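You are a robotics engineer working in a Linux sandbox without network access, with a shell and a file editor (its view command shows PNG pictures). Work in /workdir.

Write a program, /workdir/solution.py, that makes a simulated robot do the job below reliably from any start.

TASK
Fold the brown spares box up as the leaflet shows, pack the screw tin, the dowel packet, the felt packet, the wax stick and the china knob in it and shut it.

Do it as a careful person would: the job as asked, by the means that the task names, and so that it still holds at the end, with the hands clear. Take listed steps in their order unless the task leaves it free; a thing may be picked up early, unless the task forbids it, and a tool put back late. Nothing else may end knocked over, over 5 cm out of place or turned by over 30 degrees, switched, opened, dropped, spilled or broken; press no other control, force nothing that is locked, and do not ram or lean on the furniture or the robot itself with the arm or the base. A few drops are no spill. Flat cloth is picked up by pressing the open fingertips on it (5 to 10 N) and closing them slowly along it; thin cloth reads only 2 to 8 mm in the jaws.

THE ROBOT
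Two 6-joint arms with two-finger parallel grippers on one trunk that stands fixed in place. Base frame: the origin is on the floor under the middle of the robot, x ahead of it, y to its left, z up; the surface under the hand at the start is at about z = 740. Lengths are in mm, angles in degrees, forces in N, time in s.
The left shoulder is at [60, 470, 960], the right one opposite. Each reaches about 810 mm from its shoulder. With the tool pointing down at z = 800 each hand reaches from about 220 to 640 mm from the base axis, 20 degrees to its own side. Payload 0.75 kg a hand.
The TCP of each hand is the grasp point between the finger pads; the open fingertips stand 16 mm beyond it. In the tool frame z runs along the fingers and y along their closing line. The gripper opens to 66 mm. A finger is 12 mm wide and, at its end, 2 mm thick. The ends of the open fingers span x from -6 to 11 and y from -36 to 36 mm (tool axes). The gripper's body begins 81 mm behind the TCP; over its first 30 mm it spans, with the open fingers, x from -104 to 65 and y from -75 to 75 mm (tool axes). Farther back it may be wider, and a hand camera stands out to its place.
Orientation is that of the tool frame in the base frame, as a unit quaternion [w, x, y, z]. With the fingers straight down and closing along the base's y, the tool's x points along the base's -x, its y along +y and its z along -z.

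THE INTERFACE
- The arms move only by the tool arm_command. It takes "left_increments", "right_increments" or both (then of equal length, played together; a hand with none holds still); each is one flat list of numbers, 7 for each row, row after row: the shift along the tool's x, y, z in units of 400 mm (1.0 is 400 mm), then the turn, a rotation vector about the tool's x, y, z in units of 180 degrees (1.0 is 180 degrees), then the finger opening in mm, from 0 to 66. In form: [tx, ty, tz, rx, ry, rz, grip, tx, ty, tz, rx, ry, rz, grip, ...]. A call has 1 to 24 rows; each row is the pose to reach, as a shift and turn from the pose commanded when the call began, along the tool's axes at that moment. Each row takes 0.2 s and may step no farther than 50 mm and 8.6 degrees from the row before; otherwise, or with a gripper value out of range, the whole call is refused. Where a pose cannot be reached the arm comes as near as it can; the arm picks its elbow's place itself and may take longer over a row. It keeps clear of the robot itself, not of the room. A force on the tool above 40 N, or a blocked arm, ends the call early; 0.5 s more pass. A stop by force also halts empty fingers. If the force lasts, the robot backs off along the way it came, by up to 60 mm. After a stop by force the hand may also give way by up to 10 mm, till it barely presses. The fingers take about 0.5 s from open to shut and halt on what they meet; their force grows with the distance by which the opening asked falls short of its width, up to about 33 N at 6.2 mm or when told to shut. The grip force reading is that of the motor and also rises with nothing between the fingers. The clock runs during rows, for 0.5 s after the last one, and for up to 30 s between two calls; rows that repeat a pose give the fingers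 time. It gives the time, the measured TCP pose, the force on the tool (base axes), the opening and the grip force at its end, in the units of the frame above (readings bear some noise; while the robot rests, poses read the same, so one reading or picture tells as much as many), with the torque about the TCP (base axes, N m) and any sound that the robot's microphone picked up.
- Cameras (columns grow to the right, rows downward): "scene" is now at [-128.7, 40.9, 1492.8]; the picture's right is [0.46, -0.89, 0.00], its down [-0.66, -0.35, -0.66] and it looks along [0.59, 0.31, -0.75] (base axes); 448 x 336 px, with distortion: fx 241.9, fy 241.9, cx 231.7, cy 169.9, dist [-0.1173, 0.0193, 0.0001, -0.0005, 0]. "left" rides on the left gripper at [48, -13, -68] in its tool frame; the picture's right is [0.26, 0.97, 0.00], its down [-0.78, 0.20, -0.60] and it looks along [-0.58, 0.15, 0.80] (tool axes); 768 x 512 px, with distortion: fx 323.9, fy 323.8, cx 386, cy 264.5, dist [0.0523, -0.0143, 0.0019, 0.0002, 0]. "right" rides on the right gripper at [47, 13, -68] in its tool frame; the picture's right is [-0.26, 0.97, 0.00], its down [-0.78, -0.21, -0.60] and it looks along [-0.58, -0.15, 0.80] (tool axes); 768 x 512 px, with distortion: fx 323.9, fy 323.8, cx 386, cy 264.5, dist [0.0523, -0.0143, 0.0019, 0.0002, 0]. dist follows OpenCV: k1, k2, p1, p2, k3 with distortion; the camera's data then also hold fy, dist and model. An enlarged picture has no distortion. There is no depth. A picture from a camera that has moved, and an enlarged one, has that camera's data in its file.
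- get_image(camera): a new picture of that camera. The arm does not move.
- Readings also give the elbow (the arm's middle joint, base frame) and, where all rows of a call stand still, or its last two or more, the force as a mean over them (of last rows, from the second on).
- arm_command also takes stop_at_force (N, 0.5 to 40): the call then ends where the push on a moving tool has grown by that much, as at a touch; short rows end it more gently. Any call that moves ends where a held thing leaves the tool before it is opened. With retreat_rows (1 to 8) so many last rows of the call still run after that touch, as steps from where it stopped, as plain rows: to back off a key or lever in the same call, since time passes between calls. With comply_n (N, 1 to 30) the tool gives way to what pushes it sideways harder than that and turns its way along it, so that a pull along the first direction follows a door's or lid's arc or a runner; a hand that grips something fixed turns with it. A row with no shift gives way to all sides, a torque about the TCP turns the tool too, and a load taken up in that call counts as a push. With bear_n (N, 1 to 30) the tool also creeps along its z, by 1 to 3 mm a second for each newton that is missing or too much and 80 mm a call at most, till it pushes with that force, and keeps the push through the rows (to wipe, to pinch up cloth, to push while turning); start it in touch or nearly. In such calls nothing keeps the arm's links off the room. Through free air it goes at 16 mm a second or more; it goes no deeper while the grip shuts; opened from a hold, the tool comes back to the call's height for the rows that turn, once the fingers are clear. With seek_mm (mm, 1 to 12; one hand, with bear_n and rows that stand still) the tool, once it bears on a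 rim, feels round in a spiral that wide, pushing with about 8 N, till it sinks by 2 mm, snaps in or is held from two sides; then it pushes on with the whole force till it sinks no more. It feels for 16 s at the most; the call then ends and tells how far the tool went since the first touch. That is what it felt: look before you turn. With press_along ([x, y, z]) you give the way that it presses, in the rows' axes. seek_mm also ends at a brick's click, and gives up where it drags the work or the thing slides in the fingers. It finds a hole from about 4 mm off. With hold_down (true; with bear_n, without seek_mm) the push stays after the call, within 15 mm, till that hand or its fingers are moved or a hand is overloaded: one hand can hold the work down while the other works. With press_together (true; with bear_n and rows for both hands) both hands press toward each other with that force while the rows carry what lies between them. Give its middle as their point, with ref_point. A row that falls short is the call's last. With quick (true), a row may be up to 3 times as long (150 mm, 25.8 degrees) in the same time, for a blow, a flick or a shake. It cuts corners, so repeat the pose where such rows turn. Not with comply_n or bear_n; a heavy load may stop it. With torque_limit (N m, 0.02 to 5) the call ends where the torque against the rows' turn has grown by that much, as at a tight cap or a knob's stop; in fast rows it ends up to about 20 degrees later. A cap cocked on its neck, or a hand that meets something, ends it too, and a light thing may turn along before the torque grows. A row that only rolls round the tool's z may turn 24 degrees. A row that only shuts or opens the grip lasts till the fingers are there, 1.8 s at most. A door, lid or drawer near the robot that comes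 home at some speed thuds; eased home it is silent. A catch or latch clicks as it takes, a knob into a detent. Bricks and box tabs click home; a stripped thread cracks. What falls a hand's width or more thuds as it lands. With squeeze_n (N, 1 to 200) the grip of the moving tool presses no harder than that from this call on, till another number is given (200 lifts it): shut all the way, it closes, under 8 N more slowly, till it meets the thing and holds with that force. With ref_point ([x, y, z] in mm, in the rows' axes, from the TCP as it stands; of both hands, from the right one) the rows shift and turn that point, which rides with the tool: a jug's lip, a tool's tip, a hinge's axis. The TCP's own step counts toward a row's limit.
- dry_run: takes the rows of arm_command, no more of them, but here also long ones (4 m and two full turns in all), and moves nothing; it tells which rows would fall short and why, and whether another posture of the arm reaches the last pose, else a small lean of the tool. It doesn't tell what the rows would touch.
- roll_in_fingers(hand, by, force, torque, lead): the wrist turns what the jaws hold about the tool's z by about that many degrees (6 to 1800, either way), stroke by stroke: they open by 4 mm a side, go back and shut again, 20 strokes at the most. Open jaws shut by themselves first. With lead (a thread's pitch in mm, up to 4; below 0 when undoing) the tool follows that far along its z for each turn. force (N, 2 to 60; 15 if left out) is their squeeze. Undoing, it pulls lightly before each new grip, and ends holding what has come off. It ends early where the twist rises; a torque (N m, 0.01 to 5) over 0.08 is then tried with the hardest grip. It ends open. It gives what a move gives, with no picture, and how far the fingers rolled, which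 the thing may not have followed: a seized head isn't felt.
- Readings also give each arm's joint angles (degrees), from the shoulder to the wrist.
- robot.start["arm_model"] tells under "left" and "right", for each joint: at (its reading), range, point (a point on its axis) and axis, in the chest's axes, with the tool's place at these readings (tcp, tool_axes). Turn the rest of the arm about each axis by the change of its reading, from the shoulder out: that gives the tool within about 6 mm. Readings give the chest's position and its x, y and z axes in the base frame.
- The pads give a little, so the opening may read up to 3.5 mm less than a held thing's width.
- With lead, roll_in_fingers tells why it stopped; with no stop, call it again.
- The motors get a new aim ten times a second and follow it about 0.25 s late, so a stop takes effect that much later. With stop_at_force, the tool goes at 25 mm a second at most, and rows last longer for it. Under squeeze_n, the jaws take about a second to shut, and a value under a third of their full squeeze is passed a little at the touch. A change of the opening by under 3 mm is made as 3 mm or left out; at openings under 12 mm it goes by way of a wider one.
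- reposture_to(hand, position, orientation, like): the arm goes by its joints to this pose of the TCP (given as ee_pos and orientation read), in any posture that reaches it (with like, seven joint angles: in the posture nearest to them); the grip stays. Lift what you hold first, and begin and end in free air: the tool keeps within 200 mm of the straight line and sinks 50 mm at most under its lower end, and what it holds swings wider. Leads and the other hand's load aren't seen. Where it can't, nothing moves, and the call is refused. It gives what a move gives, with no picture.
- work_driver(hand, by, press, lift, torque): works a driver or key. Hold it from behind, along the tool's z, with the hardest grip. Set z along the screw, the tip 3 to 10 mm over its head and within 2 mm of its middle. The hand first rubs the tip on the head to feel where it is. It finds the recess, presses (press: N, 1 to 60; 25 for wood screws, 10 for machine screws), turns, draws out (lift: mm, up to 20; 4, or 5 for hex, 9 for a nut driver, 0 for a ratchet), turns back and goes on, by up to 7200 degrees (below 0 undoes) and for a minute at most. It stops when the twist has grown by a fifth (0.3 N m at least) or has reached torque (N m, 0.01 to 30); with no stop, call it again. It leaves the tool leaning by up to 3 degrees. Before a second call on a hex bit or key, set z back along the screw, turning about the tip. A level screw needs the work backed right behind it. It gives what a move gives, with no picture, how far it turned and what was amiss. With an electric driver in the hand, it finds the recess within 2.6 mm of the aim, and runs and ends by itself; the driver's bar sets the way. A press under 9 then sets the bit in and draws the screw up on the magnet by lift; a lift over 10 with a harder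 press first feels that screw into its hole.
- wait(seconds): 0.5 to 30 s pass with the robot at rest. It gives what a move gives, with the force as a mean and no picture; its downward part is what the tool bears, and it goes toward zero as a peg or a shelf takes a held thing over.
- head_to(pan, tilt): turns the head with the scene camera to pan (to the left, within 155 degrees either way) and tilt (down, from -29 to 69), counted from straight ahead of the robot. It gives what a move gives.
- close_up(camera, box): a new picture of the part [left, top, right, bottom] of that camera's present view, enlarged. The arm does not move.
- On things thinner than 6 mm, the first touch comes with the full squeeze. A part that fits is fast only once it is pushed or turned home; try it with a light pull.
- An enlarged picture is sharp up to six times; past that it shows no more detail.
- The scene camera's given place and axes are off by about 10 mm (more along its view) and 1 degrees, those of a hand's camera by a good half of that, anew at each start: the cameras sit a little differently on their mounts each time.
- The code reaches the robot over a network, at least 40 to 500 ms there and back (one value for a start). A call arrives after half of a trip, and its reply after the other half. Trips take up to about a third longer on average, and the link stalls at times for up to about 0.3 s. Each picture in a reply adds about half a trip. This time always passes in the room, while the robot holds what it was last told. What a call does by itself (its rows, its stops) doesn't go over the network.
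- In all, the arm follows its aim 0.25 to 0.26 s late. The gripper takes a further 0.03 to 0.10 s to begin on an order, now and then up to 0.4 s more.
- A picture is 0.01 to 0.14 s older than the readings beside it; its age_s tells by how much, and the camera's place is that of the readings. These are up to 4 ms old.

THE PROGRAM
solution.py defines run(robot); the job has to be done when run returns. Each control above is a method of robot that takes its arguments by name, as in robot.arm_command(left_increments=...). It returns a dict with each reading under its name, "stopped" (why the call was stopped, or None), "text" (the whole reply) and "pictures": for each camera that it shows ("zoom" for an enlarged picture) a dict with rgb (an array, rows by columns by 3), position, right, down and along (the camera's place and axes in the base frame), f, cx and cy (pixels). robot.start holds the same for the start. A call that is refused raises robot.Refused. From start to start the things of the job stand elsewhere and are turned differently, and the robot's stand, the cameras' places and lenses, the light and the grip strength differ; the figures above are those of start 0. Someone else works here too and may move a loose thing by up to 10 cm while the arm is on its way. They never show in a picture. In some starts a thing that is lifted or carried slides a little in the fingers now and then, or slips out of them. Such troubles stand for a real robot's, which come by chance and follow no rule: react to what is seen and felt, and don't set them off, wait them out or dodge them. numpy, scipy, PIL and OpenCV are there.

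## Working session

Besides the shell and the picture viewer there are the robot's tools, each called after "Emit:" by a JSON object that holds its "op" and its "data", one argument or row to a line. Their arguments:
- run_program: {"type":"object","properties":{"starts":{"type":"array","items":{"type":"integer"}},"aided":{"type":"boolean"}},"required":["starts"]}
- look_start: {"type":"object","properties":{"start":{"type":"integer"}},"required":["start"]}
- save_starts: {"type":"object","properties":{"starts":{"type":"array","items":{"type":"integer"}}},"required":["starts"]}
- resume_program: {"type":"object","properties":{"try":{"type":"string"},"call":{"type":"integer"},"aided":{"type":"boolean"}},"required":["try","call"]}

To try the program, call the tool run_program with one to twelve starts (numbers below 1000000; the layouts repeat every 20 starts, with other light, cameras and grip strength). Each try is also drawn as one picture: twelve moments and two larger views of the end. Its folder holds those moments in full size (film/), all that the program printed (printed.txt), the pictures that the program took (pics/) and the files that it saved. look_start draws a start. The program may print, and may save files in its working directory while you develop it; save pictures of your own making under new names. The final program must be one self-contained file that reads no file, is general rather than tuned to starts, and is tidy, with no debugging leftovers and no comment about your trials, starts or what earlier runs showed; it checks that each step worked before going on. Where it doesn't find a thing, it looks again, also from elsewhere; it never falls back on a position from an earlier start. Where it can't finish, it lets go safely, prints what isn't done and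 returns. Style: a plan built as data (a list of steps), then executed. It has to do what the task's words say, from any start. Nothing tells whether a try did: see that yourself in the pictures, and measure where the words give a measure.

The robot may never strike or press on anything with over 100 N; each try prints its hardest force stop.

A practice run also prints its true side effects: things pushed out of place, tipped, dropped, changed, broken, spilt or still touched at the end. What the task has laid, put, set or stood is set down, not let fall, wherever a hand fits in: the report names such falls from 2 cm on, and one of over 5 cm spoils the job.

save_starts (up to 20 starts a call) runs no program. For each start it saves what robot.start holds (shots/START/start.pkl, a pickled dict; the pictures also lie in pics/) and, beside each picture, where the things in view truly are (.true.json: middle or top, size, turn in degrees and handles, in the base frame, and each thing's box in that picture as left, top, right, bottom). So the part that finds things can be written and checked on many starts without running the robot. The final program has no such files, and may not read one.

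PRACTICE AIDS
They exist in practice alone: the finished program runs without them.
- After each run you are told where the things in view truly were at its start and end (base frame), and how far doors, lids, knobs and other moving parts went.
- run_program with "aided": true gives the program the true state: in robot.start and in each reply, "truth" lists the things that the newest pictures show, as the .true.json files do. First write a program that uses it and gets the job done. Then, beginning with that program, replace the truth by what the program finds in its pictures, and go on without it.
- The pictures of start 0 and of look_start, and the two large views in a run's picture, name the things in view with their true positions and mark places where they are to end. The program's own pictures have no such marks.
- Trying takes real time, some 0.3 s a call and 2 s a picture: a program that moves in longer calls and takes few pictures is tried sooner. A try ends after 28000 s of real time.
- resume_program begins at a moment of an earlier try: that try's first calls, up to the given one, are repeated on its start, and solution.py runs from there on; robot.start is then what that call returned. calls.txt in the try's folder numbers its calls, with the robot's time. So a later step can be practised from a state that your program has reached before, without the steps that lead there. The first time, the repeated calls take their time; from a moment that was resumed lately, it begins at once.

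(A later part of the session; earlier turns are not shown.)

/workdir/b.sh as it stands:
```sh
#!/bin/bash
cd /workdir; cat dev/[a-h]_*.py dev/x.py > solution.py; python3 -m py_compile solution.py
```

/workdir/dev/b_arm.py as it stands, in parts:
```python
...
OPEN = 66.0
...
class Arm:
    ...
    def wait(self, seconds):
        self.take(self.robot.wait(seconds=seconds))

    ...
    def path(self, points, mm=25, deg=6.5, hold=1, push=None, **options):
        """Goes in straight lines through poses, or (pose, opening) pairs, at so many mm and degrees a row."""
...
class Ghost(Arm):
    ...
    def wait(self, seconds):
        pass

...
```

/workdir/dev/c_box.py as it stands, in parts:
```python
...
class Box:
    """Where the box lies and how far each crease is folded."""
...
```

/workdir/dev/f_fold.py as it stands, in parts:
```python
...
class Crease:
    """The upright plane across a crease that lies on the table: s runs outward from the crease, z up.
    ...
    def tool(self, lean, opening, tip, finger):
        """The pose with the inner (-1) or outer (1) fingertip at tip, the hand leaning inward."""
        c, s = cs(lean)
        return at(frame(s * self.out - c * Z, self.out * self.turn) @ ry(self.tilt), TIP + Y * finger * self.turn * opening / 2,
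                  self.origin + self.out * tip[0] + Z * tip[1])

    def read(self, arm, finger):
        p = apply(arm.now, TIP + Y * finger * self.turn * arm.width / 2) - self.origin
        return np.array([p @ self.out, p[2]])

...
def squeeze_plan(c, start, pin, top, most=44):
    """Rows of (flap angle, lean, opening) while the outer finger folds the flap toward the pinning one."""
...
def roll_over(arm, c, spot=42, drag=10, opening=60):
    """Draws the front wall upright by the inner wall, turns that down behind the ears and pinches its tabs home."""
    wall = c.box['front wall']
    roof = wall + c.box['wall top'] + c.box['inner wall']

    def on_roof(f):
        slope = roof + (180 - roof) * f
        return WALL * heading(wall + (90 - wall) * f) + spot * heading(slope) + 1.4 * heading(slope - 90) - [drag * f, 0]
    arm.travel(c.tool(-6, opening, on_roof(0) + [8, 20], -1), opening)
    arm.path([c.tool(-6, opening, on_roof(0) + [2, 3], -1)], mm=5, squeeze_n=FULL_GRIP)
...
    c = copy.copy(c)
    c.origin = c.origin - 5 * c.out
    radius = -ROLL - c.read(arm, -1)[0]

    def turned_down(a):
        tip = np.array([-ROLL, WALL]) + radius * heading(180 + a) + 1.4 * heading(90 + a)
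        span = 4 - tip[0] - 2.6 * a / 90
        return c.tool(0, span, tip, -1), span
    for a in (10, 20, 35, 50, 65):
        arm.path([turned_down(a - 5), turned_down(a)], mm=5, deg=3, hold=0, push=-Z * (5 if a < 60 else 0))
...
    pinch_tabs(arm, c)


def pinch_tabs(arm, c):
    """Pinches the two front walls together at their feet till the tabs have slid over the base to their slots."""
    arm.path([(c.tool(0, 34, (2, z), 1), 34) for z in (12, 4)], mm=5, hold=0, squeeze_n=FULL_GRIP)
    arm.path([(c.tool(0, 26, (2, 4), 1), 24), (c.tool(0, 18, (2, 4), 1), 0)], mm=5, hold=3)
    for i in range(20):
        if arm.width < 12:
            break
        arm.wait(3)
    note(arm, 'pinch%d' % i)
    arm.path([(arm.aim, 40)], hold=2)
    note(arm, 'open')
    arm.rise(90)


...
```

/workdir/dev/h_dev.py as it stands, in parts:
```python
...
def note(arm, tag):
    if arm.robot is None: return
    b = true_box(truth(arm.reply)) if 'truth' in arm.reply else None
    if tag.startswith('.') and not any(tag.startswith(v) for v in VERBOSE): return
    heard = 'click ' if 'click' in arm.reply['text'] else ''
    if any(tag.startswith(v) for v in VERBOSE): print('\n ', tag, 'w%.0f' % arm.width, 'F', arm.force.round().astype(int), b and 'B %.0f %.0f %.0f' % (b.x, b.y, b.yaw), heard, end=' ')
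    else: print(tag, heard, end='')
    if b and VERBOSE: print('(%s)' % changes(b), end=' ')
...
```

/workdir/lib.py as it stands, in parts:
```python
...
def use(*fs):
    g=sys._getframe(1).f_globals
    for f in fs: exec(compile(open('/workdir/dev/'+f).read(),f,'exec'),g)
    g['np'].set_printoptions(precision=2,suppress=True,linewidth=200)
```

Emit:
{"op": "run_program", "data": {
  "starts": [0,7,16,18],
  "aided": true
}}

```text
start 0: the program ran to its end; ended at 2577 s after 1681 calls; force stops 1, the hardest at 55 N; side effects: none; picture: runs/091_start0/film.png
truly, at the start (base frame, mm): brown spares box middle [469.0, 388.0, 741.0], turned 36.0 degrees; screw tin middle [464.0, 103.0, 753.0], turned -92.0 degrees; brown spares box inside top [468.0, 389.0, 743.0], turned 36.0 degrees; dowel packet middle [371.0, 82.0, 753.0], turned -86.0 degrees; felt packet middle [458.0, 19.0, 752.0], turned -100.0 degrees; wax stick middle [366.0, -34.0, 752.0], turned -97.0 degrees; china knob middle [457.0, -59.0, 756.0], turned -92.0 degrees; flat grey tray middle [414.0, 22.0, 745.0], turned -92.0 degrees; brown spares box left side middle [369.0, 315.0, 741.0], turned to 0.0 degrees (shut 90.0, open 0.0); brown spares box left front ear middle [432.0, 228.0, 741.0], turned to -0.0 degrees (shut 90.0, open 0.0); brown spares box left back ear middle [305.0, 402.0, 741.0], turned to 0.0 degrees (shut 90.0, open 0.0); brown spares box front wall middle [533.0, 300.0, 741.0], turned to -0.0 degrees (shut 90.0, open 0.0); brown spares box wall top middle [551.0, 275.0, 741.0], turned to -0.0 degrees (shut 90.0, open 0.0); brown spares box inner wall middle [569.0, 250.0, 741.0], turned to -0.0 degrees (shut 90.0, open 0.0); brown spares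 box back wall middle [404.0, 476.0, 741.0], turned to -0.0 degrees (shut 90.0, open 0.0); brown spares box left lid wing middle [250.0, 496.0, 741.0], turned to 0.0 degrees (shut 90.0, open 0.0)
truly, at the end (base frame, mm): brown spares box wall top middle [449.0, 324.0, 797.0], turned to 89.0 degrees (shut 90.0, open 0.0); brown spares box lid flap middle [449.0, 331.0, 773.0], turned to 88.9 degrees (shut 90.0, open 0.0); brown spares box front wall middle [449.0, 320.0, 769.0], turned to 89.5 degrees (shut 90.0, open 0.0); brown spares box lid middle [449.0, 408.0, 796.0], turned to 91.1 degrees (shut 90.0, open 0.0); brown spares box right lid wing middle [541.0, 405.0, 775.0], turned to 89.3 degrees (shut 90.0, open 0.0); brown spares box right side middle [546.0, 403.0, 769.0], turned to 89.3 degrees (shut 90.0, open 0.0); brown spares box left lid wing middle [357.0, 404.0, 775.0], turned to 88.8 degrees (shut 90.0, open 0.0); brown spares box left side middle [352.0, 402.0, 769.0], turned to 89.3 degrees (shut 90.0, open 0.0); brown spares box back wall middle [449.0, 484.0, 769.0], turned to 89.2 degrees (shut 90.0, open 0.0); box leaflet middle [756.0, 200.0, 873.0], turned -95.0 degrees; flat grey tray middle [414.0, 22.0, 745.0], turned -92.0 degrees
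truly, parts that move: brown spares box left side turns from 90 (shut) to 0 (open) degrees: 0 at the start, 0 to 146.7 on the way, 89.3 at the end; brown spares box left front ear turns from 90 (shut) to 0 (open) degrees: -0 at the start, -27.9 to 152.8 on the way, 89.6 at the end; brown spares box left back ear turns from 90 (shut) to 0 (open) degrees: 0 at the start, -27.9 to 141.3 on the way, 89.6 at the end; brown spares box front wall turns from 90 (shut) to 0 (open) degrees: -0 at the start, -0.1 to 113.3 on the way, 89.5 at the end; brown spares box wall top turns from 90 (shut) to 0 (open) degrees: -0 at the start, -0 to 150.7 on the way, 89 at the end; brown spares box inner wall turns from 90 (shut) to 0 (open) degrees: -0 at the start, -2.7 to 106.2 on the way, 90.3 at the end; brown spares box back wall turns from 90 (shut) to 0 (open) degrees: -0 at the start, -0.2 to 90.6 on the way, 89.2 at the end; brown spares box left lid wing turns from 90 (shut) to 0 (open) degrees: 0 at the start, 0 to 155.7 on the way, 88.8 at the end

0@0 
1@1 calibrated 0.84 
2@61 e-6 lifted >ls=25 B+8+5+1| sq81 >ls=39| sq121 >ls=70| >| sq150 >ls=81 lfe=-10 lbe=-11 B+11+1+0| [t0 m13]e-3 lifted >rs=4 B-9+0-0| e-3 lifted >rs=23 B-10+1-0| sq78 >rs=41 B-13+2-1| sq121 >rs=71 B-10+2-1| >ls=84| sq150 >rs=85 B-17+2-2| 
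3@413 ear147 >ls=71 lbe=81| 
4@449 ear148 >rs=72 rbe=83| 
5@485 Trying again: stopped in row 7 (left hand): the force on the tool passed its limit at 55 N (the readings are from after the stop); the commanded pose is now the measured one
>lfe=-12| ear136 >ls=75 lfe=79| 
6@541 ear133 >rs=76 rfe=78| 
7@576 e-3 lifted >wt=6 B+1+11-1| e-4 lifted >wt=15| >ls=84| sq63 >wt=28| sq82 >wt=37 B-3+9-1| sq122 >wt=66 B-2+8-0| sq150 >wt=88| 
8@803 e-5 lifted >fw=11 B-0+10-1| >| sq60 >fw=22| sq76 >ls=80 fw=35 wt=79| sq114 >ls=68 rs=69 lfe=90 rfe=85 fw=55 wt=72 B-2+11-0| sq114 >lfe=107 rfe=91 fw=64 ERR lfe:107/89| 
9@986 sq95 >ls=81 lfe=90| sq94 >ls=83 lfe=98| 
10@1041 sq94 >rs=85| 
11@1070 pinch0 open click >ls=89 rs=90 lfe=84 rfe=84 fw=88 wt=86 iw=67 ERR iw:67/94| press 
12@1105 >lfe=90 rfe=90 iw=95| e-4 lifted >lf=31| sq122 >lf=68 B-1-11+1| 
13@1198 >| e-5 lifted >llw=30| sq121 >llw=69| sq149 >llw=88| 
14@1320 e-5 lifted >rlw=31| sq122 >rlw=66 B-9-4+2| [t5 m25]sq150 >rlw=90| 
15@1425 >lf=73| 
16@1446 [t0 m5]tipped >bw=33 ld=4 llw=96 lf=67| 
17@1471 sc1.0 do1.0 fe1.0 wa1.0 ch0.7 tr0.9 
18@1483 sc0.9 held48 sc1.0 
19@1507 do1.0 held33 do1.0 
20@1531 fe1.0 held39 fe0.9 
21@1555 wa1.0 held22 wa1.0 
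22@1579 rim2.4 ch0.7 tr1.0 ch1.0 held29 ch0.7 
23@1623 rim2.4 tr1.0 
24@1644 >| b55 b90 l45 over flap in shut >bw=88 ld=87 llw=90 lf=88 ERR ld:87/91| FAILED shut the lid

start 7: the program ran to its end; ended at 2635 s after 1744 calls; force stops 1, the hardest at 48 N; side effects: none; picture: runs/091_start7/film.png
truly, at the start (base frame, mm): brown spares box middle [423.0, 401.0, 741.0], turned 30.0 degrees; screw tin middle [457.0, 99.0, 753.0], turned -93.0 degrees; brown spares box inside top [423.0, 403.0, 743.0], turned 30.0 degrees; dowel packet middle [363.0, 80.0, 753.0], turned -87.0 degrees; felt packet middle [450.0, 15.0, 752.0], turned -101.0 degrees; wax stick middle [357.0, -36.0, 752.0], turned -98.0 degrees; china knob middle [447.0, -63.0, 756.0], turned -93.0 degrees; brown spares box back wall middle [369.0, 496.0, 741.0], turned to -0.0 degrees (shut 90.0, open 0.0); brown spares box left back ear middle [262.0, 432.0, 741.0], turned to 0.0 degrees (shut 90.0, open 0.0); brown spares box left side middle [316.0, 339.0, 741.0], turned to 0.0 degrees (shut 90.0, open 0.0); brown spares box right back ear middle [477.0, 556.0, 741.0], turned to 0.0 degrees (shut 90.0, open 0.0); brown spares box right side middle [531.0, 463.0, 741.0], turned to -0.0 degrees (shut 90.0, open 0.0); brown spares box lid middle [317.0, 586.0, 741.0], turned to -0.0 degrees (shut 90.0, open 0.0); brown spares box front wall middle [478.0, 306.0, 741.0], turned to -0.0 degrees (shut 90.0, open 0.0); brown spares box left lid wing middle [217.0, 532.0, 741.0], turned to 0.0 degrees (shut 90.0, open 0.0); brown spares box left front ear middle [370.0, 246.0, 741.0], turned to -0.0 degrees (shut 90.0, open 0.0)
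truly, at the end (base frame, mm): brown spares box middle [438.0, 322.0, 742.0], turned 1.0 degrees; screw tin middle [457.0, 99.0, 753.0], turned -93.0 degrees; brown spares box inside top [438.0, 323.0, 743.0], turned 1.0 degrees; dowel packet middle [363.0, 80.0, 753.0], turned -87.0 degrees; felt packet middle [450.0, 15.0, 752.0], turned -101.0 degrees; wax stick middle [357.0, -36.0, 752.0], turned -98.0 degrees; china knob middle [447.0, -63.0, 756.0], turned -93.0 degrees; brown spares box wall top middle [439.0, 243.0, 797.0], turned to 89.7 degrees (shut 90.0, open 0.0); brown spares box front wall middle [439.0, 239.0, 769.0], turned to 88.9 degrees (shut 90.0, open 0.0); brown spares box right side middle [534.0, 323.0, 769.0], turned to 89.2 degrees (shut 90.0, open 0.0); brown spares box right back ear middle [504.0, 406.0, 769.0], turned to 80.0 degrees (shut 90.0, open 0.0); brown spares box left side middle [341.0, 320.0, 769.0], turned to 89.2 degrees (shut 90.0, open 0.0); brown spares box left back ear middle [368.0, 403.0, 769.0], turned to 81.8 degrees (shut 90.0, open 0.0); brown spares box back wall middle [436.0, 431.0, 741.0], turned to -0.0 degrees (shut 90.0, open 0.0); box leaflet middle [752.0, 220.0, 873.0], turned -91.0 degrees; brown spares box right lid wing middle [527.0, 540.0, 763.0], turned to 88.8 degrees (shut 90.0, open 0.0)
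truly, parts that move: brown spares box back wall turns from 90 (shut) to 0 (open) degrees: -0 at the start, -1.7 to 0.1 on the way, -0 at the end; brown spares box left back ear turns from 90 (shut) to 0 (open) degrees: 0 at the start, -28.9 to 144.3 on the way, 81.8 at the end; brown spares box left side turns from 90 (shut) to 0 (open) degrees: 0 at the start, 0 to 147 on the way, 89.2 at the end; brown spares box right back ear turns from 90 (shut) to 0 (open) degrees: 0 at the start, -15.8 to 141.1 on the way, 80 at the end; brown spares box right side turns from 90 (shut) to 0 (open) degrees: -0 at the start, -0 to 143.6 on the way, 89.2 at the end; brown spares box lid turns from 90 (shut) to 0 (open) degrees: -0 at the start, -1.2 to 0.2 on the way, -0 at the end; brown spares box front wall turns from 90 (shut) to 0 (open) degrees: -0 at the start, -0.1 to 112.9 on the way, 88.9 at the end; brown spares box left lid wing turns from 90 (shut) to 0 (open) degrees: 0 at the start, 0 to 154 on the way, 87.6 at the end

0@0 
1@1 calibrated 0.76 
2@61 e-5 lifted >rs=1 B-8-3-0| e-4 lifted >rs=6 B-9-4-0| e-3 lifted >rs=25 B-11-5+0| sq82 >rs=44 B-10-3-0| sq122 >rs=70| >| [t5 m25]sq150 >rs=85 B-16+2-1| >| e-6 lifted >ls=19 B+19+3+1| sq73 >ls=29| sq88 >ls=49| sq150 >ls=78 B+12+3+2| >| sq150 >ls=82 lfe=-11 lbe=-12 B+9+0+0| 
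3@502 ear146 >ls=72 lbe=83| 
4@538 ear148 >rs=71 rbe=81| 
5@574 Trying again: stopped in row 7 (left hand): the force on the tool passed its limit at 48 N (the readings are from after the stop); the commanded pose is now the measured one
>ls=76 lfe=-12| ear141 >lfe=84| 
6@630 ear134 >rs=78 rfe=80| 
7@666 e-5 lifted >wt=1 B-1+9-0| e-3 lifted >wt=12| sq60 >wt=21| sq72 >wt=33| >ls=86 lfe=81| sq85 >wt=45| sq121 >wt=65| sq150 >wt=88| 
8@921 e-5 lifted >fw=23 B-1+10-1| sq77 >lfe=85 fw=40 wt=82| >lfe=95 ERR lfe:95/84| sq115 >ls=69 rs=69 lfe=106 rfe=89 fw=57 wt=72 B+0+18-0 ERR lfe:106/88| sq115 >lfe=112 fw=65 B-3+9-0 ERR lfe:112/90| 
9@1074 sq94 >ls=83 lfe=99 ERR lfe:99/90| sq95 >ls=83 lfe=90| sq95 >ls=83| 
10@1156 sq95 >rs=85 rfe=96| 
11@1184 pinch0 open >ls=90 rs=90 rfe=87 fw=90 wt=86 iw=99 B+3+8+0 ERR wt:86/70 iw:99/109| press >lfe=85 wt=92 iw=95 ERR wt:92/70 iw:95/108| pinch0 open >fw=84 wt=86 iw=101 B-0+65+0 q0.68 ERR fw:84/90 wt:86/70 iw:101/108| pinch0 open >fw=84 iw=100 B-1+64+0 q0.66 ERR fw:84/90 wt:87/70 iw:100/107| pinch0 open >fw=90 iw=100 B+0+62+0 q0.55 ERR wt:86/70 iw:100/106| press >wt=92 iw=95 q0.55 ERR wt:92/70 iw:95/106| 
12@1340 > ERR wt:92/70 iw:95/107| e-4 lifted >lf=12 B-1-9+0 ERR wt:92/70 iw:95/106| sq72 >lf=37 ERR wt:92/70 iw:95/105| sq121 >lf=71 ERR wt:92/72| 
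13@1462 > ERR wt:92/72| e-6 lifted >llw=31 ERR wt:92/74| sq122 >llw=69 ERR wt:92/76| [t0 m14]sq149 >llw=87 ERR wt:92/78| 
14@1584 [t0 m13]e-4 lifted >rlw=17 ERR wt:92/81| sq80 >rlw=39 B-8-3+1 ERR wt:92/82 iw:95/62| sq149 >rlw=90 ERR wt:92/82 iw:95/62| 
15@1687 Trying again: the front wall is not between the fingers
> B-9-87+2 ERR iw:95/62| Trying again: the front wall is not between the fingers
> B-9-94+2 ERR iw:95/62| Trying again: the front wall is not between the fingers
> B-10-99+2 ERR iw:95/73| FAILED put the box back in its place

start 16: the program ran to its end; ended at 2483 s after 1519 calls; force stops 0; side effects: none; picture: runs/091_start16/film.png
truly, at the start (base frame, mm): brown spares box middle [448.0, 349.0, 741.0], turned -3.0 degrees; screw tin middle [406.0, 44.0, 753.0], turned -19.0 degrees; brown spares box inside top [448.0, 351.0, 743.0], turned -3.0 degrees; dowel packet middle [400.0, -51.0, 753.0], turned -13.0 degrees; felt packet middle [486.0, 15.0, 752.0], turned -27.0 degrees; wax stick middle [510.0, -88.0, 752.0], turned -24.0 degrees; china knob middle [560.0, -8.0, 756.0], turned -19.0 degrees; flat grey tray middle [470.0, -26.0, 745.0], turned -19.0 degrees; brown spares box inner wall middle [440.0, 179.0, 741.0], turned to -0.0 degrees (shut 90.0, open 0.0); brown spares box left front ear middle [319.0, 247.0, 741.0], turned to -0.0 degrees (shut 90.0, open 0.0); brown spares box wall top middle [441.0, 209.0, 741.0], turned to -0.0 degrees (shut 90.0, open 0.0); brown spares box front wall middle [443.0, 240.0, 741.0], turned to -0.0 degrees (shut 90.0, open 0.0); brown spares box left side middle [324.0, 355.0, 741.0], turned to 0.0 degrees (shut 90.0, open 0.0); brown spares box right front ear middle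 [567.0, 236.0, 741.0], turned to -0.0 degrees (shut 90.0, open 0.0)
truly, at the end (base frame, mm): brown spares box wall top middle [446.0, 284.0, 797.0], turned to 89.2 degrees (shut 90.0, open 0.0); brown spares box front wall middle [446.0, 281.0, 769.0], turned to 89.5 degrees (shut 90.0, open 0.0); brown spares box lid flap middle [446.0, 292.0, 772.0], turned to 87.5 degrees (shut 90.0, open 0.0); brown spares box lid middle [446.0, 369.0, 796.0], turned to 92.4 degrees (shut 90.0, open 0.0); brown spares box right lid wing middle [537.0, 367.0, 774.0], turned to 91.0 degrees (shut 90.0, open 0.0); brown spares box right side middle [542.0, 363.0, 769.0], turned to 89.3 degrees (shut 90.0, open 0.0); brown spares box left lid wing middle [354.0, 366.0, 774.0], turned to 90.3 degrees (shut 90.0, open 0.0); brown spares box left side middle [349.0, 362.0, 769.0], turned to 89.3 degrees (shut 90.0, open 0.0); brown spares box back wall middle [445.0, 445.0, 769.0], turned to 88.2 degrees (shut 90.0, open 0.0); box leaflet middle [762.0, 201.0, 873.0], turned -88.0 degrees; flat grey tray middle [473.0, -27.0, 745.0], turned -19.0 degrees
truly, parts that move: brown spares box inner wall turns from 90 (shut) to 0 (open) degrees: -0 at the start, -2 to 104 on the way, 90.1 at the end; brown spares box left front ear turns from 90 (shut) to 0 (open) degrees: -0 at the start, -29.6 to 154 on the way, 89.6 at the end; brown spares box wall top turns from 90 (shut) to 0 (open) degrees: -0 at the start, -0 to 150.7 on the way, 89.2 at the end; brown spares box front wall turns from 90 (shut) to 0 (open) degrees: -0 at the start, -0.1 to 114.6 on the way, 89.5 at the end; brown spares box left side turns from 90 (shut) to 0 (open) degrees: 0 at the start, 0 to 147.5 on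 the way, 89.3 at the end; brown spares box right front ear turns from 90 (shut) to 0 (open) degrees: -0 at the start, -28.8 to 154.1 on the way, 89.6 at the end; brown spares box left back ear turns from 90 (shut) to 0 (open) degrees: 0 at the start, -29.6 to 142.6 on the way, 89.5 at the end; brown spares box back wall turns from 90 (shut) to 0 (open) degrees: -0 at the start, -0.4 to 90.7 on the way, 88.2 at the end

0@0 
1@1 calibrated 0.96 
2@60 e-6 lifted >ls=25 B+9+0+0| sq82 >ls=39| sq121 >ls=71| sq149 >ls=85 lfe=-13 lbe=-13 B+8-0+0| [t0 m11]e-4 lifted >rs=24 B-15+2-1| sq80 >rs=35 B-20+4-1| sq121 >rs=73| sq150 >rs=87 rfe=-11 rbe=-11 B-14+2-1| >| 
3@346 ear149 >ls=71 lbe=82| 
4@381 ear149 >rs=73 rbe=84| 
5@416 ear134 >ls=76 lfe=80| 
6@451 ear136 >rs=77 rfe=83| 
7@487 e-4 lifted >wt=12 B-0+9-1| sq60 >wt=23| sq74 >wt=34 B-1+14-1| >ls=85| sq89 >wt=48| sq122 >wt=67| sq149 >wt=88| 
8@699 e-4 lifted >fw=18 B-0+15-0| sq70 >ls=81 fw=29 B-1+16-0| >ls=86| sq82 >ls=82 lfe=92 fw=46 wt=78 ERR lfe:92/80| sq115 >ls=68 rs=70 lfe=103 fw=63 wt=70 ERR lfe:103/89| 
9@852 sq95 >ls=85 lfe=97 rfe=92| 
10@880 sq95 >rs=87 ERR lfe:99/89| 
11@908 pinch2 open click >ls=89 lfe=84 rfe=84 fw=88 wt=86 iw=67 B+5+6-0 ERR iw:67/94| press 
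12@945 >lfe=90 rfe=90 iw=95| e-4 lifted >lf=31| sq122 >rbe=79 lf=69| 
13@1038 >| e-5 lifted >llw=31| sq122 >llw=70| sq149 >llw=90| 
14@1159 e-4 lifted >rlw=29| [t5 m25]sq121 >rlw=73| [t5 m25]sq150 >rlw=92| 
15@1265 >lbe=79 lf=77| 
16@1286 [t0 m10]tipped >lbe=84 rbe=84 bw=32 ld=5 llw=95 lf=69| 
17@1311 sc1.0 do1.0 fe1.0 wa1.0 ch0.9 tr0.9 
18@1323 sc1.0 held48 sc1.0 
19@1347 rim2.6 do1.0 fe1.0 wa1.0 ch0.8 tr1.0 do1.0 held33 do1.0 
20@1392 fe1.0 held39 fe1.0 
21@1415 wa1.0 held22 wa1.0 
22@1438 ch0.7 held29 ch0.9 
23@1461 rim2.6 tr1.0 
24@1482 >llw=89| b55 b90 l45 over flap in shut >bw=87 ld=87 lf=88 ERR ld:87/92| FAILED shut the lid

start 18: the program ran to its end; ended at 1540 s after 1088 calls; force stops 4, the hardest at 46 N; side effects: none; picture: runs/091_start18/film.png
truly, at the start (base frame, mm): brown spares box middle [489.0, 378.0, 741.0], turned 15.0 degrees; screw tin middle [372.0, -31.0, 753.0], turned 68.0 degrees; brown spares box inside top [489.0, 379.0, 743.0], turned 15.0 degrees; dowel packet middle [466.0, -43.0, 753.0], turned 74.0 degrees; felt packet middle [406.0, 47.0, 752.0], turned 60.0 degrees; wax stick middle [510.0, 65.0, 752.0], turned 63.0 degrees; china knob middle [433.0, 120.0, 756.0], turned 68.0 degrees; flat grey tray middle [446.0, 29.0, 745.0], turned 68.0 degrees; brown spares box left side middle [369.0, 346.0, 741.0], turned to 0.0 degrees (shut 90.0, open 0.0); brown spares box left front ear middle [397.0, 242.0, 741.0], turned to -0.0 degrees (shut 90.0, open 0.0); brown spares box front wall middle [517.0, 272.0, 741.0], turned to -0.0 degrees (shut 90.0, open 0.0); brown spares box left back ear middle [342.0, 450.0, 741.0], turned to 0.0 degrees (shut 90.0, open 0.0); brown spares box wall top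 middle [525.0, 242.0, 741.0], turned to -0.0 degrees (shut 90.0, open 0.0); brown spares box back wall middle [461.0, 483.0, 741.0], turned to -0.0 degrees (shut 90.0, open 0.0); brown spares box inner wall middle [533.0, 213.0, 741.0], turned to -0.0 degrees (shut 90.0, open 0.0); brown spares box right side middle [609.0, 410.0, 741.0], turned to 0.0 degrees (shut 90.0, open 0.0)
truly, at the end (base frame, mm): brown spares box middle [447.0, 452.0, 742.0], turned -2.0 degrees; screw tin middle [372.0, -31.0, 753.0], turned 68.0 degrees; brown spares box inside top [447.0, 453.0, 743.0], turned -2.0 degrees; dowel packet middle [466.0, -43.0, 753.0], turned 74.0 degrees; felt packet middle [406.0, 47.0, 752.0], turned 60.0 degrees; wax stick middle [510.0, 65.0, 752.0], turned 63.0 degrees; china knob middle [433.0, 120.0, 756.0], turned 68.0 degrees; brown spares box inner wall middle [445.0, 374.0, 807.0], turned to 1.5 degrees (shut 90.0, open 0.0); brown spares box wall top middle [444.0, 348.0, 792.0], turned to 86.5 degrees (shut 90.0, open 0.0); brown spares box front wall middle [444.0, 357.0, 766.0], turned to 62.9 degrees (shut 90.0, open 0.0); brown spares box right front ear middle [516.0, 369.0, 773.0], turned to 85.6 degrees (shut 90.0, open 0.0); brown spares box left front ear middle [375.0, 373.0, 772.0], turned to 85.7 degrees (shut 90.0, open 0.0); brown spares box right side middle [547.0, 449.0, 769.0], turned to 82.3 degrees (shut 90.0, open 0.0); brown spares box left side middle [348.0, 455.0, 769.0], turned to 84.9 degrees (shut 90.0, open 0.0); brown spares box right back ear middle [521.0, 533.0, 773.0], turned to 79.7 degrees (shut 90.0, open 0.0); brown spares box left back ear middle [380.0, 537.0, 771.0], turned to 80.0 degrees (shut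 90.0, open 0.0)
truly, parts that move: brown spares box left side turns from 90 (shut) to 0 (open) degrees: 0 at the start, 0 to 145.6 on the way, 84.9 at the end; brown spares box left front ear turns from 90 (shut) to 0 (open) degrees: -0 at the start, -25.4 to 149.1 on the way, 85.7 at the end; brown spares box front wall turns from 90 (shut) to 0 (open) degrees: -0 at the start, -0.1 to 110.8 on the way, 62.9 at the end; brown spares box left back ear turns from 90 (shut) to 0 (open) degrees: 0 at the start, -25.4 to 142 on the way, 80 at the end; brown spares box wall top turns from 90 (shut) to 0 (open) degrees: -0 at the start, -0 to 150.2 on the way, 86.5 at the end; brown spares box back wall turns from 90 (shut) to 0 (open) degrees: -0 at the start, -0.3 to 0.1 on the way, -0 at the end; brown spares box inner wall turns from 90 (shut) to 0 (open) degrees: -0 at the start, -2.6 to 14.7 on the way, 1.5 at the end; brown spares box right side turns from 90 (shut) to 0 (open) degrees: 0 at the start, 0 to 142.2 on the way, 82.3 at the end

0@0 
1@1 calibrated 0.96 
2@56 e-4 lifted >ls=19 B+8+2+0| sq73 >ls=40| [t0 m14]sq121 >ls=67| >| sq149 >ls=84 lfe=-9 lbe=-9 B+16-1-0| [t0 m11]e-5 lifted >rs=6| [t0 m13]e-5 lifted >rs=25 B-11+1-0| sq82 >rs=46| sq150 >rs=82 B-12+1-1| 
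3@344 ear148 >ls=71 lbe=80| 
4@380 ear146 >rs=70 rbe=82| 
5@416 ear134 >ls=75 lfe=78| 
6@451 ear132 >rs=74 rfe=78| 
7@486 e-4 lifted >wt=11 B+0+9-1| sq58 >wt=21| >ls=84| sq70 >wt=31 B-2+12-1| sq87 >wt=46| sq121 >wt=66| sq150 >wt=86| 
8@697 e-5 lifted >fw=22 B-1+8-0| >| sq72 >lfe=84 fw=31 B-2+15-0| sq90 >lfe=93 fw=46 wt=72 ERR lfe:93/79| sq115 >ls=67 rs=68 lfe=97 rfe=81 rbe=75 fw=57 B+0+13-1 ERR lfe:97/82| sq115 >lfe=105 rfe=87 rbe=81 fw=58 B-4+14-1 ERR lfe:105/86| 
9@878 sq95 >ls=81 lfe=86| sq94 >ls=81| sq94 >ls=81| 
10@960 sq94 >rs=83| 
11@988 Trying again: stopped in row 3 (left hand): the force on the tool passed its limit at 40 N (the readings are from after the stop); the commanded pose is now the measured one
>ls=85 lfe=75 rfe=62 fw=62 wt=84 iw=4 ERR lfe:75/86 rfe:62/86| Trying again: stopped in row 3 (left hand): the force on the tool passed its limit at 43 N (the readings are from after the stop); the commanded pose is now the measured one
>fw=62 iw=2 ERR lfe:73/86 rfe:58/86| Trying again: stopped in row 3 (left hand): the force on the tool passed its limit at 40 N (the readings are from after the stop); the commanded pose is now the measured one
>lfe=115 rfe=58 rbe=74 fw=62 iw=2 ERR lfe:115/86 rfe:58/86| Trying again: stopped in row 3 (left hand): the force on the tool passed its limit at 46 N (the readings are from after the stop); the commanded pose is now the measured one
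>lfe=79 rbe=80 fw=62 iw=4 ERR rfe:60/86| FAILED roll the front wall over the ears
```

```bash
cd /workdir && python3 - <<'E'
s=open('dev/f_fold.py').read()
s=s.replace("""    arm.path([c.tool(-6, opening, on_roof(f), -1) for f in np.linspace(0, 1, 9)], mm=5, deg=3, hold=0)
""","""    for f in np.linspace(0, 1, 9):
        arm.path([c.tool(-6, opening, on_roof(f), -1)], mm=5, deg=3, hold=0)
        note(arm, '.roof%.1f %s %s' % (f, on_roof(f), c.read(arm, -1)))
""")
s=s.replace("""push=-Z * (5 if a < 60 else 0))
""","""push=-Z * (5 if a < 60 else 0))
        note(arm, '.down%d %s' % (a, c.read(arm, -1)))
""")
open('dev/f_fold.py','w').write(s)
E
echo "RESUME=('091_start18',11); STOP=12; VERBOSE=['.','pinch','open','press']; MAXLOOK=1" > dev/x.py; ./b.sh
```

```text
(no output)
```

Emit:
{"op": "resume_program", "data": {
  "try": "091_start18",
  "call": 988,
  "aided": true
}}

```text
start 18: the program ran to its end; ended at 1476 s after 67 calls; force stops 2, the hardest at 48 N; side effects: none; picture: runs/092_start18/film.png
truly, at the start (base frame, mm): brown spares box middle [489.0, 378.0, 741.0], turned 15.0 degrees; screw tin middle [372.0, -31.0, 753.0], turned 68.0 degrees; brown spares box inside top [489.0, 379.0, 743.0], turned 15.0 degrees; dowel packet middle [466.0, -43.0, 753.0], turned 74.0 degrees; felt packet middle [406.0, 47.0, 752.0], turned 60.0 degrees; wax stick middle [510.0, 65.0, 752.0], turned 63.0 degrees; china knob middle [433.0, 120.0, 756.0], turned 68.0 degrees; flat grey tray middle [446.0, 29.0, 745.0], turned 68.0 degrees; brown spares box left side middle [369.0, 346.0, 741.0], turned to 0.0 degrees (shut 90.0, open 0.0); brown spares box left front ear middle [397.0, 242.0, 741.0], turned to -0.0 degrees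 (shut 90.0, open 0.0); brown spares box front wall middle [517.0, 272.0, 741.0], turned to -0.0 degrees (shut 90.0, open 0.0); brown spares box left back ear middle [342.0, 450.0, 741.0], turned to 0.0 degrees (shut 90.0, open 0.0); brown spares box wall top middle [525.0, 242.0, 741.0], turned to -0.0 degrees (shut 90.0, open 0.0); brown spares box back wall middle [461.0, 483.0, 741.0], turned to -0.0 degrees (shut 90.0, open 0.0); brown spares box inner wall middle [533.0, 213.0, 741.0], turned to -0.0 degrees (shut 90.0, open 0.0); brown spares box right side middle [609.0, 410.0, 741.0], turned to 0.0 degrees (shut 90.0, open 0.0)
truly, at the end (base frame, mm): brown spares box middle [444.0, 442.0, 742.0], turned -2.0 degrees; screw tin middle [372.0, -31.0, 753.0], turned 68.0 degrees; brown spares box inside top [444.0, 444.0, 743.0], turned -2.0 degrees; dowel packet middle [466.0, -43.0, 753.0], turned 74.0 degrees; felt packet middle [406.0, 47.0, 752.0], turned 60.0 degrees; wax stick middle [510.0, 65.0, 752.0], turned 63.0 degrees; china knob middle [433.0, 120.0, 756.0], turned 68.0 degrees; brown spares box inner wall middle [441.0, 365.0, 806.0], turned to 4.2 degrees (shut 90.0, open 0.0); brown spares box wall top middle [440.0, 338.0, 792.0], turned to 86.5 degrees (shut 90.0, open 0.0); brown spares box front wall middle [441.0, 348.0, 766.0], turned to 62.9 degrees (shut 90.0, open 0.0); brown spares box right front ear middle [512.0, 359.0, 773.0], turned to 85.6 degrees (shut 90.0, open 0.0); brown spares box left front ear middle [371.0, 364.0, 771.0], turned to 85.6 degrees (shut 90.0, open 0.0); brown spares box right side middle [544.0, 439.0, 769.0], turned to 82.3 degrees (shut 90.0, open 0.0); brown spares box left side middle [345.0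, 445.0, 769.0], turned to 84.9 degrees (shut 90.0, open 0.0); brown spares box right back ear middle [518.0, 523.0, 773.0], turned to 79.7 degrees (shut 90.0, open 0.0); brown spares box left back ear middle [377.0, 527.0, 771.0], turned to 80.1 degrees (shut 90.0, open 0.0)
truly, parts that move: brown spares box left side turns from 90 (shut) to 0 (open) degrees: 0 at the start, 0 to 145.6 on the way, 84.9 at the end; brown spares box left front ear turns from 90 (shut) to 0 (open) degrees: -0 at the start, -25.4 to 149.1 on the way, 85.6 at the end; brown spares box front wall turns from 90 (shut) to 0 (open) degrees: -0 at the start, -0.1 to 110.8 on the way, 62.9 at the end; brown spares box left back ear turns from 90 (shut) to 0 (open) degrees: 0 at the start, -25.4 to 142 on the way, 80.1 at the end; brown spares box wall top turns from 90 (shut) to 0 (open) degrees: -0 at the start, -0 to 150.2 on the way, 86.5 at the end; brown spares box back wall turns from 90 (shut) to 0 (open) degrees: -0 at the start, -0.3 to 0.1 on the way, -0 at the end; brown spares box inner wall turns from 90 (shut) to 0 (open) degrees: -0 at the start, -2.6 to 15.5 on the way, 4.2 at the end; brown spares box right side turns from 90 (shut) to 0 (open) degrees: 0 at the start, 0 to 142.2 on the way, 82.3 at the end

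11@988 
  .roof0.0 [ 3.3 80.5] [ 3.8 81.5] w60 F [1 0 1] B 446 432 -2  () 
  .roof0.1 [-4.8 79.3] [-5.2 80.3] w60 F [ 3 -1 -1] B 446 432 -2  (wt=78) 
  .roof0.2 [-12.7  77.5] [-12.3  78. ] w60 F [ 4 -2 -1] B 446 432 -2  (fw=64 wt=82) 
  .roof0.4 [-20.2  75.2] [-19.5  75.6] w60 F [ 4 -2 -2] B 446 433 -2  (wt=86) 
  .roof0.5 [-27.4  72.3] [-26.2  73.3] w60 F [ 2 -2 -1] B 446 434 -2  (fw=69) 
  .roof0.6 [-34.3  68.9] [-34.4  71. ] w60 F [-1 -1  4] B 447 435 -2  (lfe=88 rfe=93 fw=73) 
  .roof0.8 [-40.7  65.1] [-40.8  67.1] w60 F [-1 -1  3] B 447 435 -2  (lfe=96 rfe=101 fw=79 iw=2) 
  .roof0.9 [-46.6  60.9] [-46.5  63. ] w60 F [0 0 4] B 447 435 -2  (rs=85 lfe=103 rfe=109 fw=84) 
  .roof1.0 [-52.   56.4] [-50.8  58.5] w60 F [ 1 -1  4] B 447 435 -2  (ls=88 lfe=109 rfe=115 fw=88) 
  .down10 [-43.7  52.7] w50 F [-2 -2 17] B 447 434 -2  (ls=91 rs=92 wt=92 iw=6) 
  .down20 [-43.8  52.3] w50 F [-4  1 24] B 447 434 -2  (lfe=106 iw=9) 
  .down35 [-43.3  51.7] w49 F [-13   5  34] B 448 434 -2  (lfe=103 wt=87 iw=13) Trying again: stopped in row 3 (left hand): the force on the tool passed its limit at 41 N (the readings are from after the stop); the commanded pose is now the measured one
>lfe=114 rfe=62 fw=62 wt=82 iw=8 ERR lfe:114/86 rfe:62/86 iw:8/4| 
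  .roof0.0 [-10.3  69.5] [-10.5  70.6] w62 F [0 0 2] B 448 434 -2  (ls=85 rs=82 lfe=86 rfe=86 fw=63 iw=4) 
  .roof0.1 [-15.8  68.7] [-16.4  69.6] w62 F [ 3 -2  0] B 448 434 -2  (fw=66) 
  .roof0.2 [-21.3  67.7] [-20.6  69.4] w62 F [ 3 -2  0] B 449 435 -2  (rfe=88) 
  .roof0.4 [-26.6  66.4] [-27.   68.3] w62 F [ 2 -2  0] B 449 436 -2  (rfe=93 fw=71) 
  .roof0.5 [-31.9  64.9] [-31.4  67.4] w62 F [ 3 -2  1] B 449 438 -2  (lfe=90 rfe=96) 
  .roof0.6 [-37.1  63.1] [-36.3  65.6] w62 F [ 5 -2  2] B 449 438 -2  (lfe=95 rfe=101 fw=76) 
  .roof0.8 [-42.2  61.1] [-41.9  64.1] w62 F [ 3 -1  1] B 450 439 -2  (lfe=100 rfe=106 fw=79) 
  .roof0.9 [-47.2  58.9] [-46.6  61.6] w62 F [ 2 -1  4] B 449 440 -2  (rs=86 lfe=105 rfe=111 fw=83) 
  .roof1.0 [-52.   56.4] [-51.4  58.3] w62 F [ 1 -1  4] B 449 440 -2  (ls=88 lfe=110 rfe=117 fw=87) 
  .down10 [-44.5  53. ] w50 F [-1 -1 20] B 449 440 -2  (ls=91 rs=92 lfe=107 wt=92 iw=8) 
  .down20 [-44.5  52.7] w49 F [-7  2 27] B 449 440 -2  (rfe=114 iw=11) Trying again: stopped in row 3 (left hand): the force on the tool passed its limit at 48 N (the readings are from after the stop); the commanded pose is now the measured one
RAISED stop
FAILED roll the front wall over the ears
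```

```bash
cd /workdir && python3 - <<'E'
s=open('dev/f_fold.py').read()
s=s.replace("""    for i in range(20):
        if arm.width < 12:
            break
        arm.wait(3)
    note(arm, 'pinch%d' % i)
""","""    for i in range(20):
        note(arm, '.p%.1f' % arm.width)
        if arm.clicks > clicks:
            break
        arm.wait(3)
    note(arm, 'pinch%d' % i)
""")
s=s.replace("""    arm.path([(c.tool(0, 34, (2, z), 1), 34) for z""","""    clicks = arm.clicks
    arm.path([(c.tool(0, 34, (2, z), 1), 34) for z""")
open('dev/f_fold.py','w').write(s)
E
cat > t24.py <<'E'
from off import *; use('f_fold.py')
c=Crease(Box(450,400,0),'left side',1,0)
for start in (45,70,82):
    edge=c.edge(start); inside=OPEN+.098*edge[1]-edge[0]; pin=np.array([-min(inside-1,c.deepest),1.5])
    print(start,pin,squeeze_plan(c,start,pin,175)[-7:].round(0).tolist())
E
python3 t24.py
echo "RESUME=('091_start7',11); STOP=12; VERBOSE=['.p','.down','.roof1','pinch','open','press']; MAXLOOK=1" > dev/x.py; ./b.sh
```

```text
45 [-28.56   1.5 ] [[116.0, 39.0, 32.0], [122.0, 43.0, 28.0], [127.0, 44.0, 24.0], [131.0, 44.0, 21.0], [135.0, 44.0, 17.0], [151.0, 44.0, 13.0], [157.0, 44.0, 11.0]]
70 [-49.72   1.5 ] [[151.0, 44.0, 24.0], [156.0, 44.0, 20.0], [161.0, 44.0, 17.0], [165.0, 44.0, 13.0], [169.0, 44.0, 10.0], [173.0, 44.0, 6.0], [173.0, 44.0, 6.0]]
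82 [-58.3   1.5] [[157.0, 44.0, 23.0], [161.0, 44.0, 20.0], [165.0, 44.0, 16.0], [169.0, 44.0, 12.0], [172.0, 44.0, 8.0], [175.0, 44.0, 5.0], [175.0, 44.0, 5.0]]
```

Emit:
{"op": "resume_program", "data": {
  "try": "091_start7",
  "call": 1184,
  "aided": true
}}

```text
start 7: the program ran to its end; ended at 1864 s after 55 calls; force stops 1, the hardest at 48 N; side effects: none; picture: runs/093_start7/film.png
truly, at the start (base frame, mm): brown spares box middle [423.0, 401.0, 741.0], turned 30.0 degrees; screw tin middle [457.0, 99.0, 753.0], turned -93.0 degrees; brown spares box inside top [423.0, 403.0, 743.0], turned 30.0 degrees; dowel packet middle [363.0, 80.0, 753.0], turned -87.0 degrees; felt packet middle [450.0, 15.0, 752.0], turned -101.0 degrees; wax stick middle [357.0, -36.0, 752.0], turned -98.0 degrees; china knob middle [447.0, -63.0, 756.0], turned -93.0 degrees; brown spares box back wall middle [369.0, 496.0, 741.0], turned to -0.0 degrees (shut 90.0, open 0.0); brown spares box left back ear middle [262.0, 432.0, 741.0], turned to 0.0 degrees (shut 90.0, open 0.0); brown spares box left side middle [316.0, 339.0, 741.0], turned to 0.0 degrees (shut 90.0, open 0.0); brown spares box right back ear middle [477.0, 556.0, 741.0], turned to 0.0 degrees (shut 90.0, open 0.0); brown spares box right side middle [531.0, 463.0, 741.0], turned to -0.0 degrees (shut 90.0, open 0.0); brown spares box lid middle [317.0, 586.0, 741.0], turned to -0.0 degrees (shut 90.0, open 0.0); brown spares box front wall middle [478.0, 306.0, 741.0], turned to -0.0 degrees (shut 90.0, open 0.0); brown spares box left lid wing middle [217.0, 532.0, 741.0], turned to 0.0 degrees (shut 90.0, open 0.0); brown spares box left front ear middle [370.0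, 246.0, 741.0], turned to -0.0 degrees (shut 90.0, open 0.0)
truly, at the end (base frame, mm): brown spares box middle [446.0, 445.0, 742.0], turned -2.0 degrees; screw tin middle [457.0, 99.0, 753.0], turned -93.0 degrees; brown spares box inside top [446.0, 447.0, 743.0], turned -2.0 degrees; dowel packet middle [363.0, 80.0, 753.0], turned -87.0 degrees; felt packet middle [450.0, 15.0, 752.0], turned -101.0 degrees; wax stick middle [357.0, -36.0, 752.0], turned -98.0 degrees; china knob middle [447.0, -63.0, 756.0], turned -93.0 degrees; brown spares box wall top middle [443.0, 367.0, 797.0], turned to 88.2 degrees (shut 90.0, open 0.0); brown spares box inner wall middle [444.0, 371.0, 770.0], turned to 91.0 degrees (shut 90.0, open 0.0); brown spares box front wall middle [443.0, 364.0, 769.0], turned to 89.6 degrees (shut 90.0, open 0.0); brown spares box left side middle [349.0, 449.0, 769.0], turned to 89.1 degrees (shut 90.0, open 0.0); brown spares box right side middle [543.0, 442.0, 769.0], turned to 89.1 degrees (shut 90.0, open 0.0); brown spares box left back ear middle [381.0, 530.0, 769.0], turned to 82.0 degrees (shut 90.0, open 0.0); brown spares box right back ear middle [517.0, 526.0, 769.0], turned to 80.2 degrees (shut 90.0, open 0.0); brown spares box back wall middle [450.0, 555.0, 742.0], turned to 0.0 degrees (shut 90.0, open 0.0); brown spares box lid middle [454.0, 659.0, 741.0], turned to -0.0 degrees (shut 90.0, open 0.0)
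truly, parts that move: brown spares box back wall turns from 90 (shut) to 0 (open) degrees: -0 at the start, -1.7 to 0.1 on the way, 0 at the end; brown spares box left back ear turns from 90 (shut) to 0 (open) degrees: 0 at the start, -28.9 to 144.3 on the way, 82 at the end; brown spares box left side turns from 90 (shut) to 0 (open) degrees: 0 at the start, 0 to 147 on the way, 89.1 at the end; brown spares box right back ear turns from 90 (shut) to 0 (open) degrees: 0 at the start, -15.8 to 141.1 on the way, 80.2 at the end; brown spares box right side turns from 90 (shut) to 0 (open) degrees: -0 at the start, -0 to 143.6 on the way, 89.1 at the end; brown spares box lid turns from 90 (shut) to 0 (open) degrees: -0 at the start, -0 to 0.2 on the way, -0 at the end; brown spares box front wall turns from 90 (shut) to 0 (open) degrees: -0 at the start, -0.1 to 112.9 on the way, 89.6 at the end; brown spares box left lid wing turns from 90 (shut) to 0 (open) degrees: 0 at the start, 0 to 0.2 on the way, 0.1 at the end

11@1184 
  .roof1.0 [-52.   56.4] [-50.   58.1] w59 F [ 0 -1  4] B 453 452 -1  (rs=89 lfe=104 rfe=109 fw=86 wt=90 iw=2) 
  .down10 [-43.1  51.5] w49 F [-1 -3 19] B 452 453 -0  (ls=91 rs=92 iw=9) 
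  .down20 [-43.2  50.6] w49 F [-6  2 24] B 452 453 -0  (lfe=101 wt=88 iw=13) 
  .down35 [-42.6  50. ] w48 F [-12   4  32] B 453 453 -0  (lfe=97 iw=16) 
  .down50 [-33.8  42.3] w39 F [-7  2 27] B 454 452 -1  (ls=87 rfe=106 fw=91 wt=54 iw=66) 
  .down65 [-24.6  22.6] w26 F [-3  1  4] B 454 456 0  (ls=90 lfe=91 rfe=91 wt=98 iw=55) 
  .p23.5 w24 F [-1  2  5] B 455 455 -0  (wt=89 iw=75) 
  .p8.5 w8 F [-3  0  2] B 455 458 -0  (rs=88 wt=74 iw=106) 
  .p8.5 w8 F [-3  1  4] B 455 458 -0  () 
  .p8.5 w8 F [-2  0  4] B 455 458 -0  () 
  .p8.5 w8 F [-2  1  4] B 455 458 -0  () 
  .p8.5 w8 F [-1  0  4] B 455 458 -0  (wt=78 iw=103) 
  .p8.5 w8 F [-1  0  4] B 456 458 -0  () 
  .p8.5 w8 F [0 0 4] B 456 458 -0  () 
  .p8.5 w8 F [-3  0  4] B 456 458 -0  () 
  .p8.5 w8 F [-1 -1  4] B 456 458 -0  () 
  .p8.5 w8 F [-2  0  5] B 456 458 -0  () 
  .p8.5 w8 F [-1 -1  4] B 456 458 -0  () 
  .p8.5 w8 F [-1  0  3] B 456 458 -0 click  (wt=80 iw=100) 
  pinch12 w8 F [-1  0  3] B 456 458 -0 click  () 
  open w40 F [1 0 1] B 456 458 -0  () >ls=89 rs=89 rfe=87 fw=90 wt=86 iw=99| 
  press w0 F [ 2  0 13] B 456 458 -0  (wt=87 iw=92) 
12@1239
```

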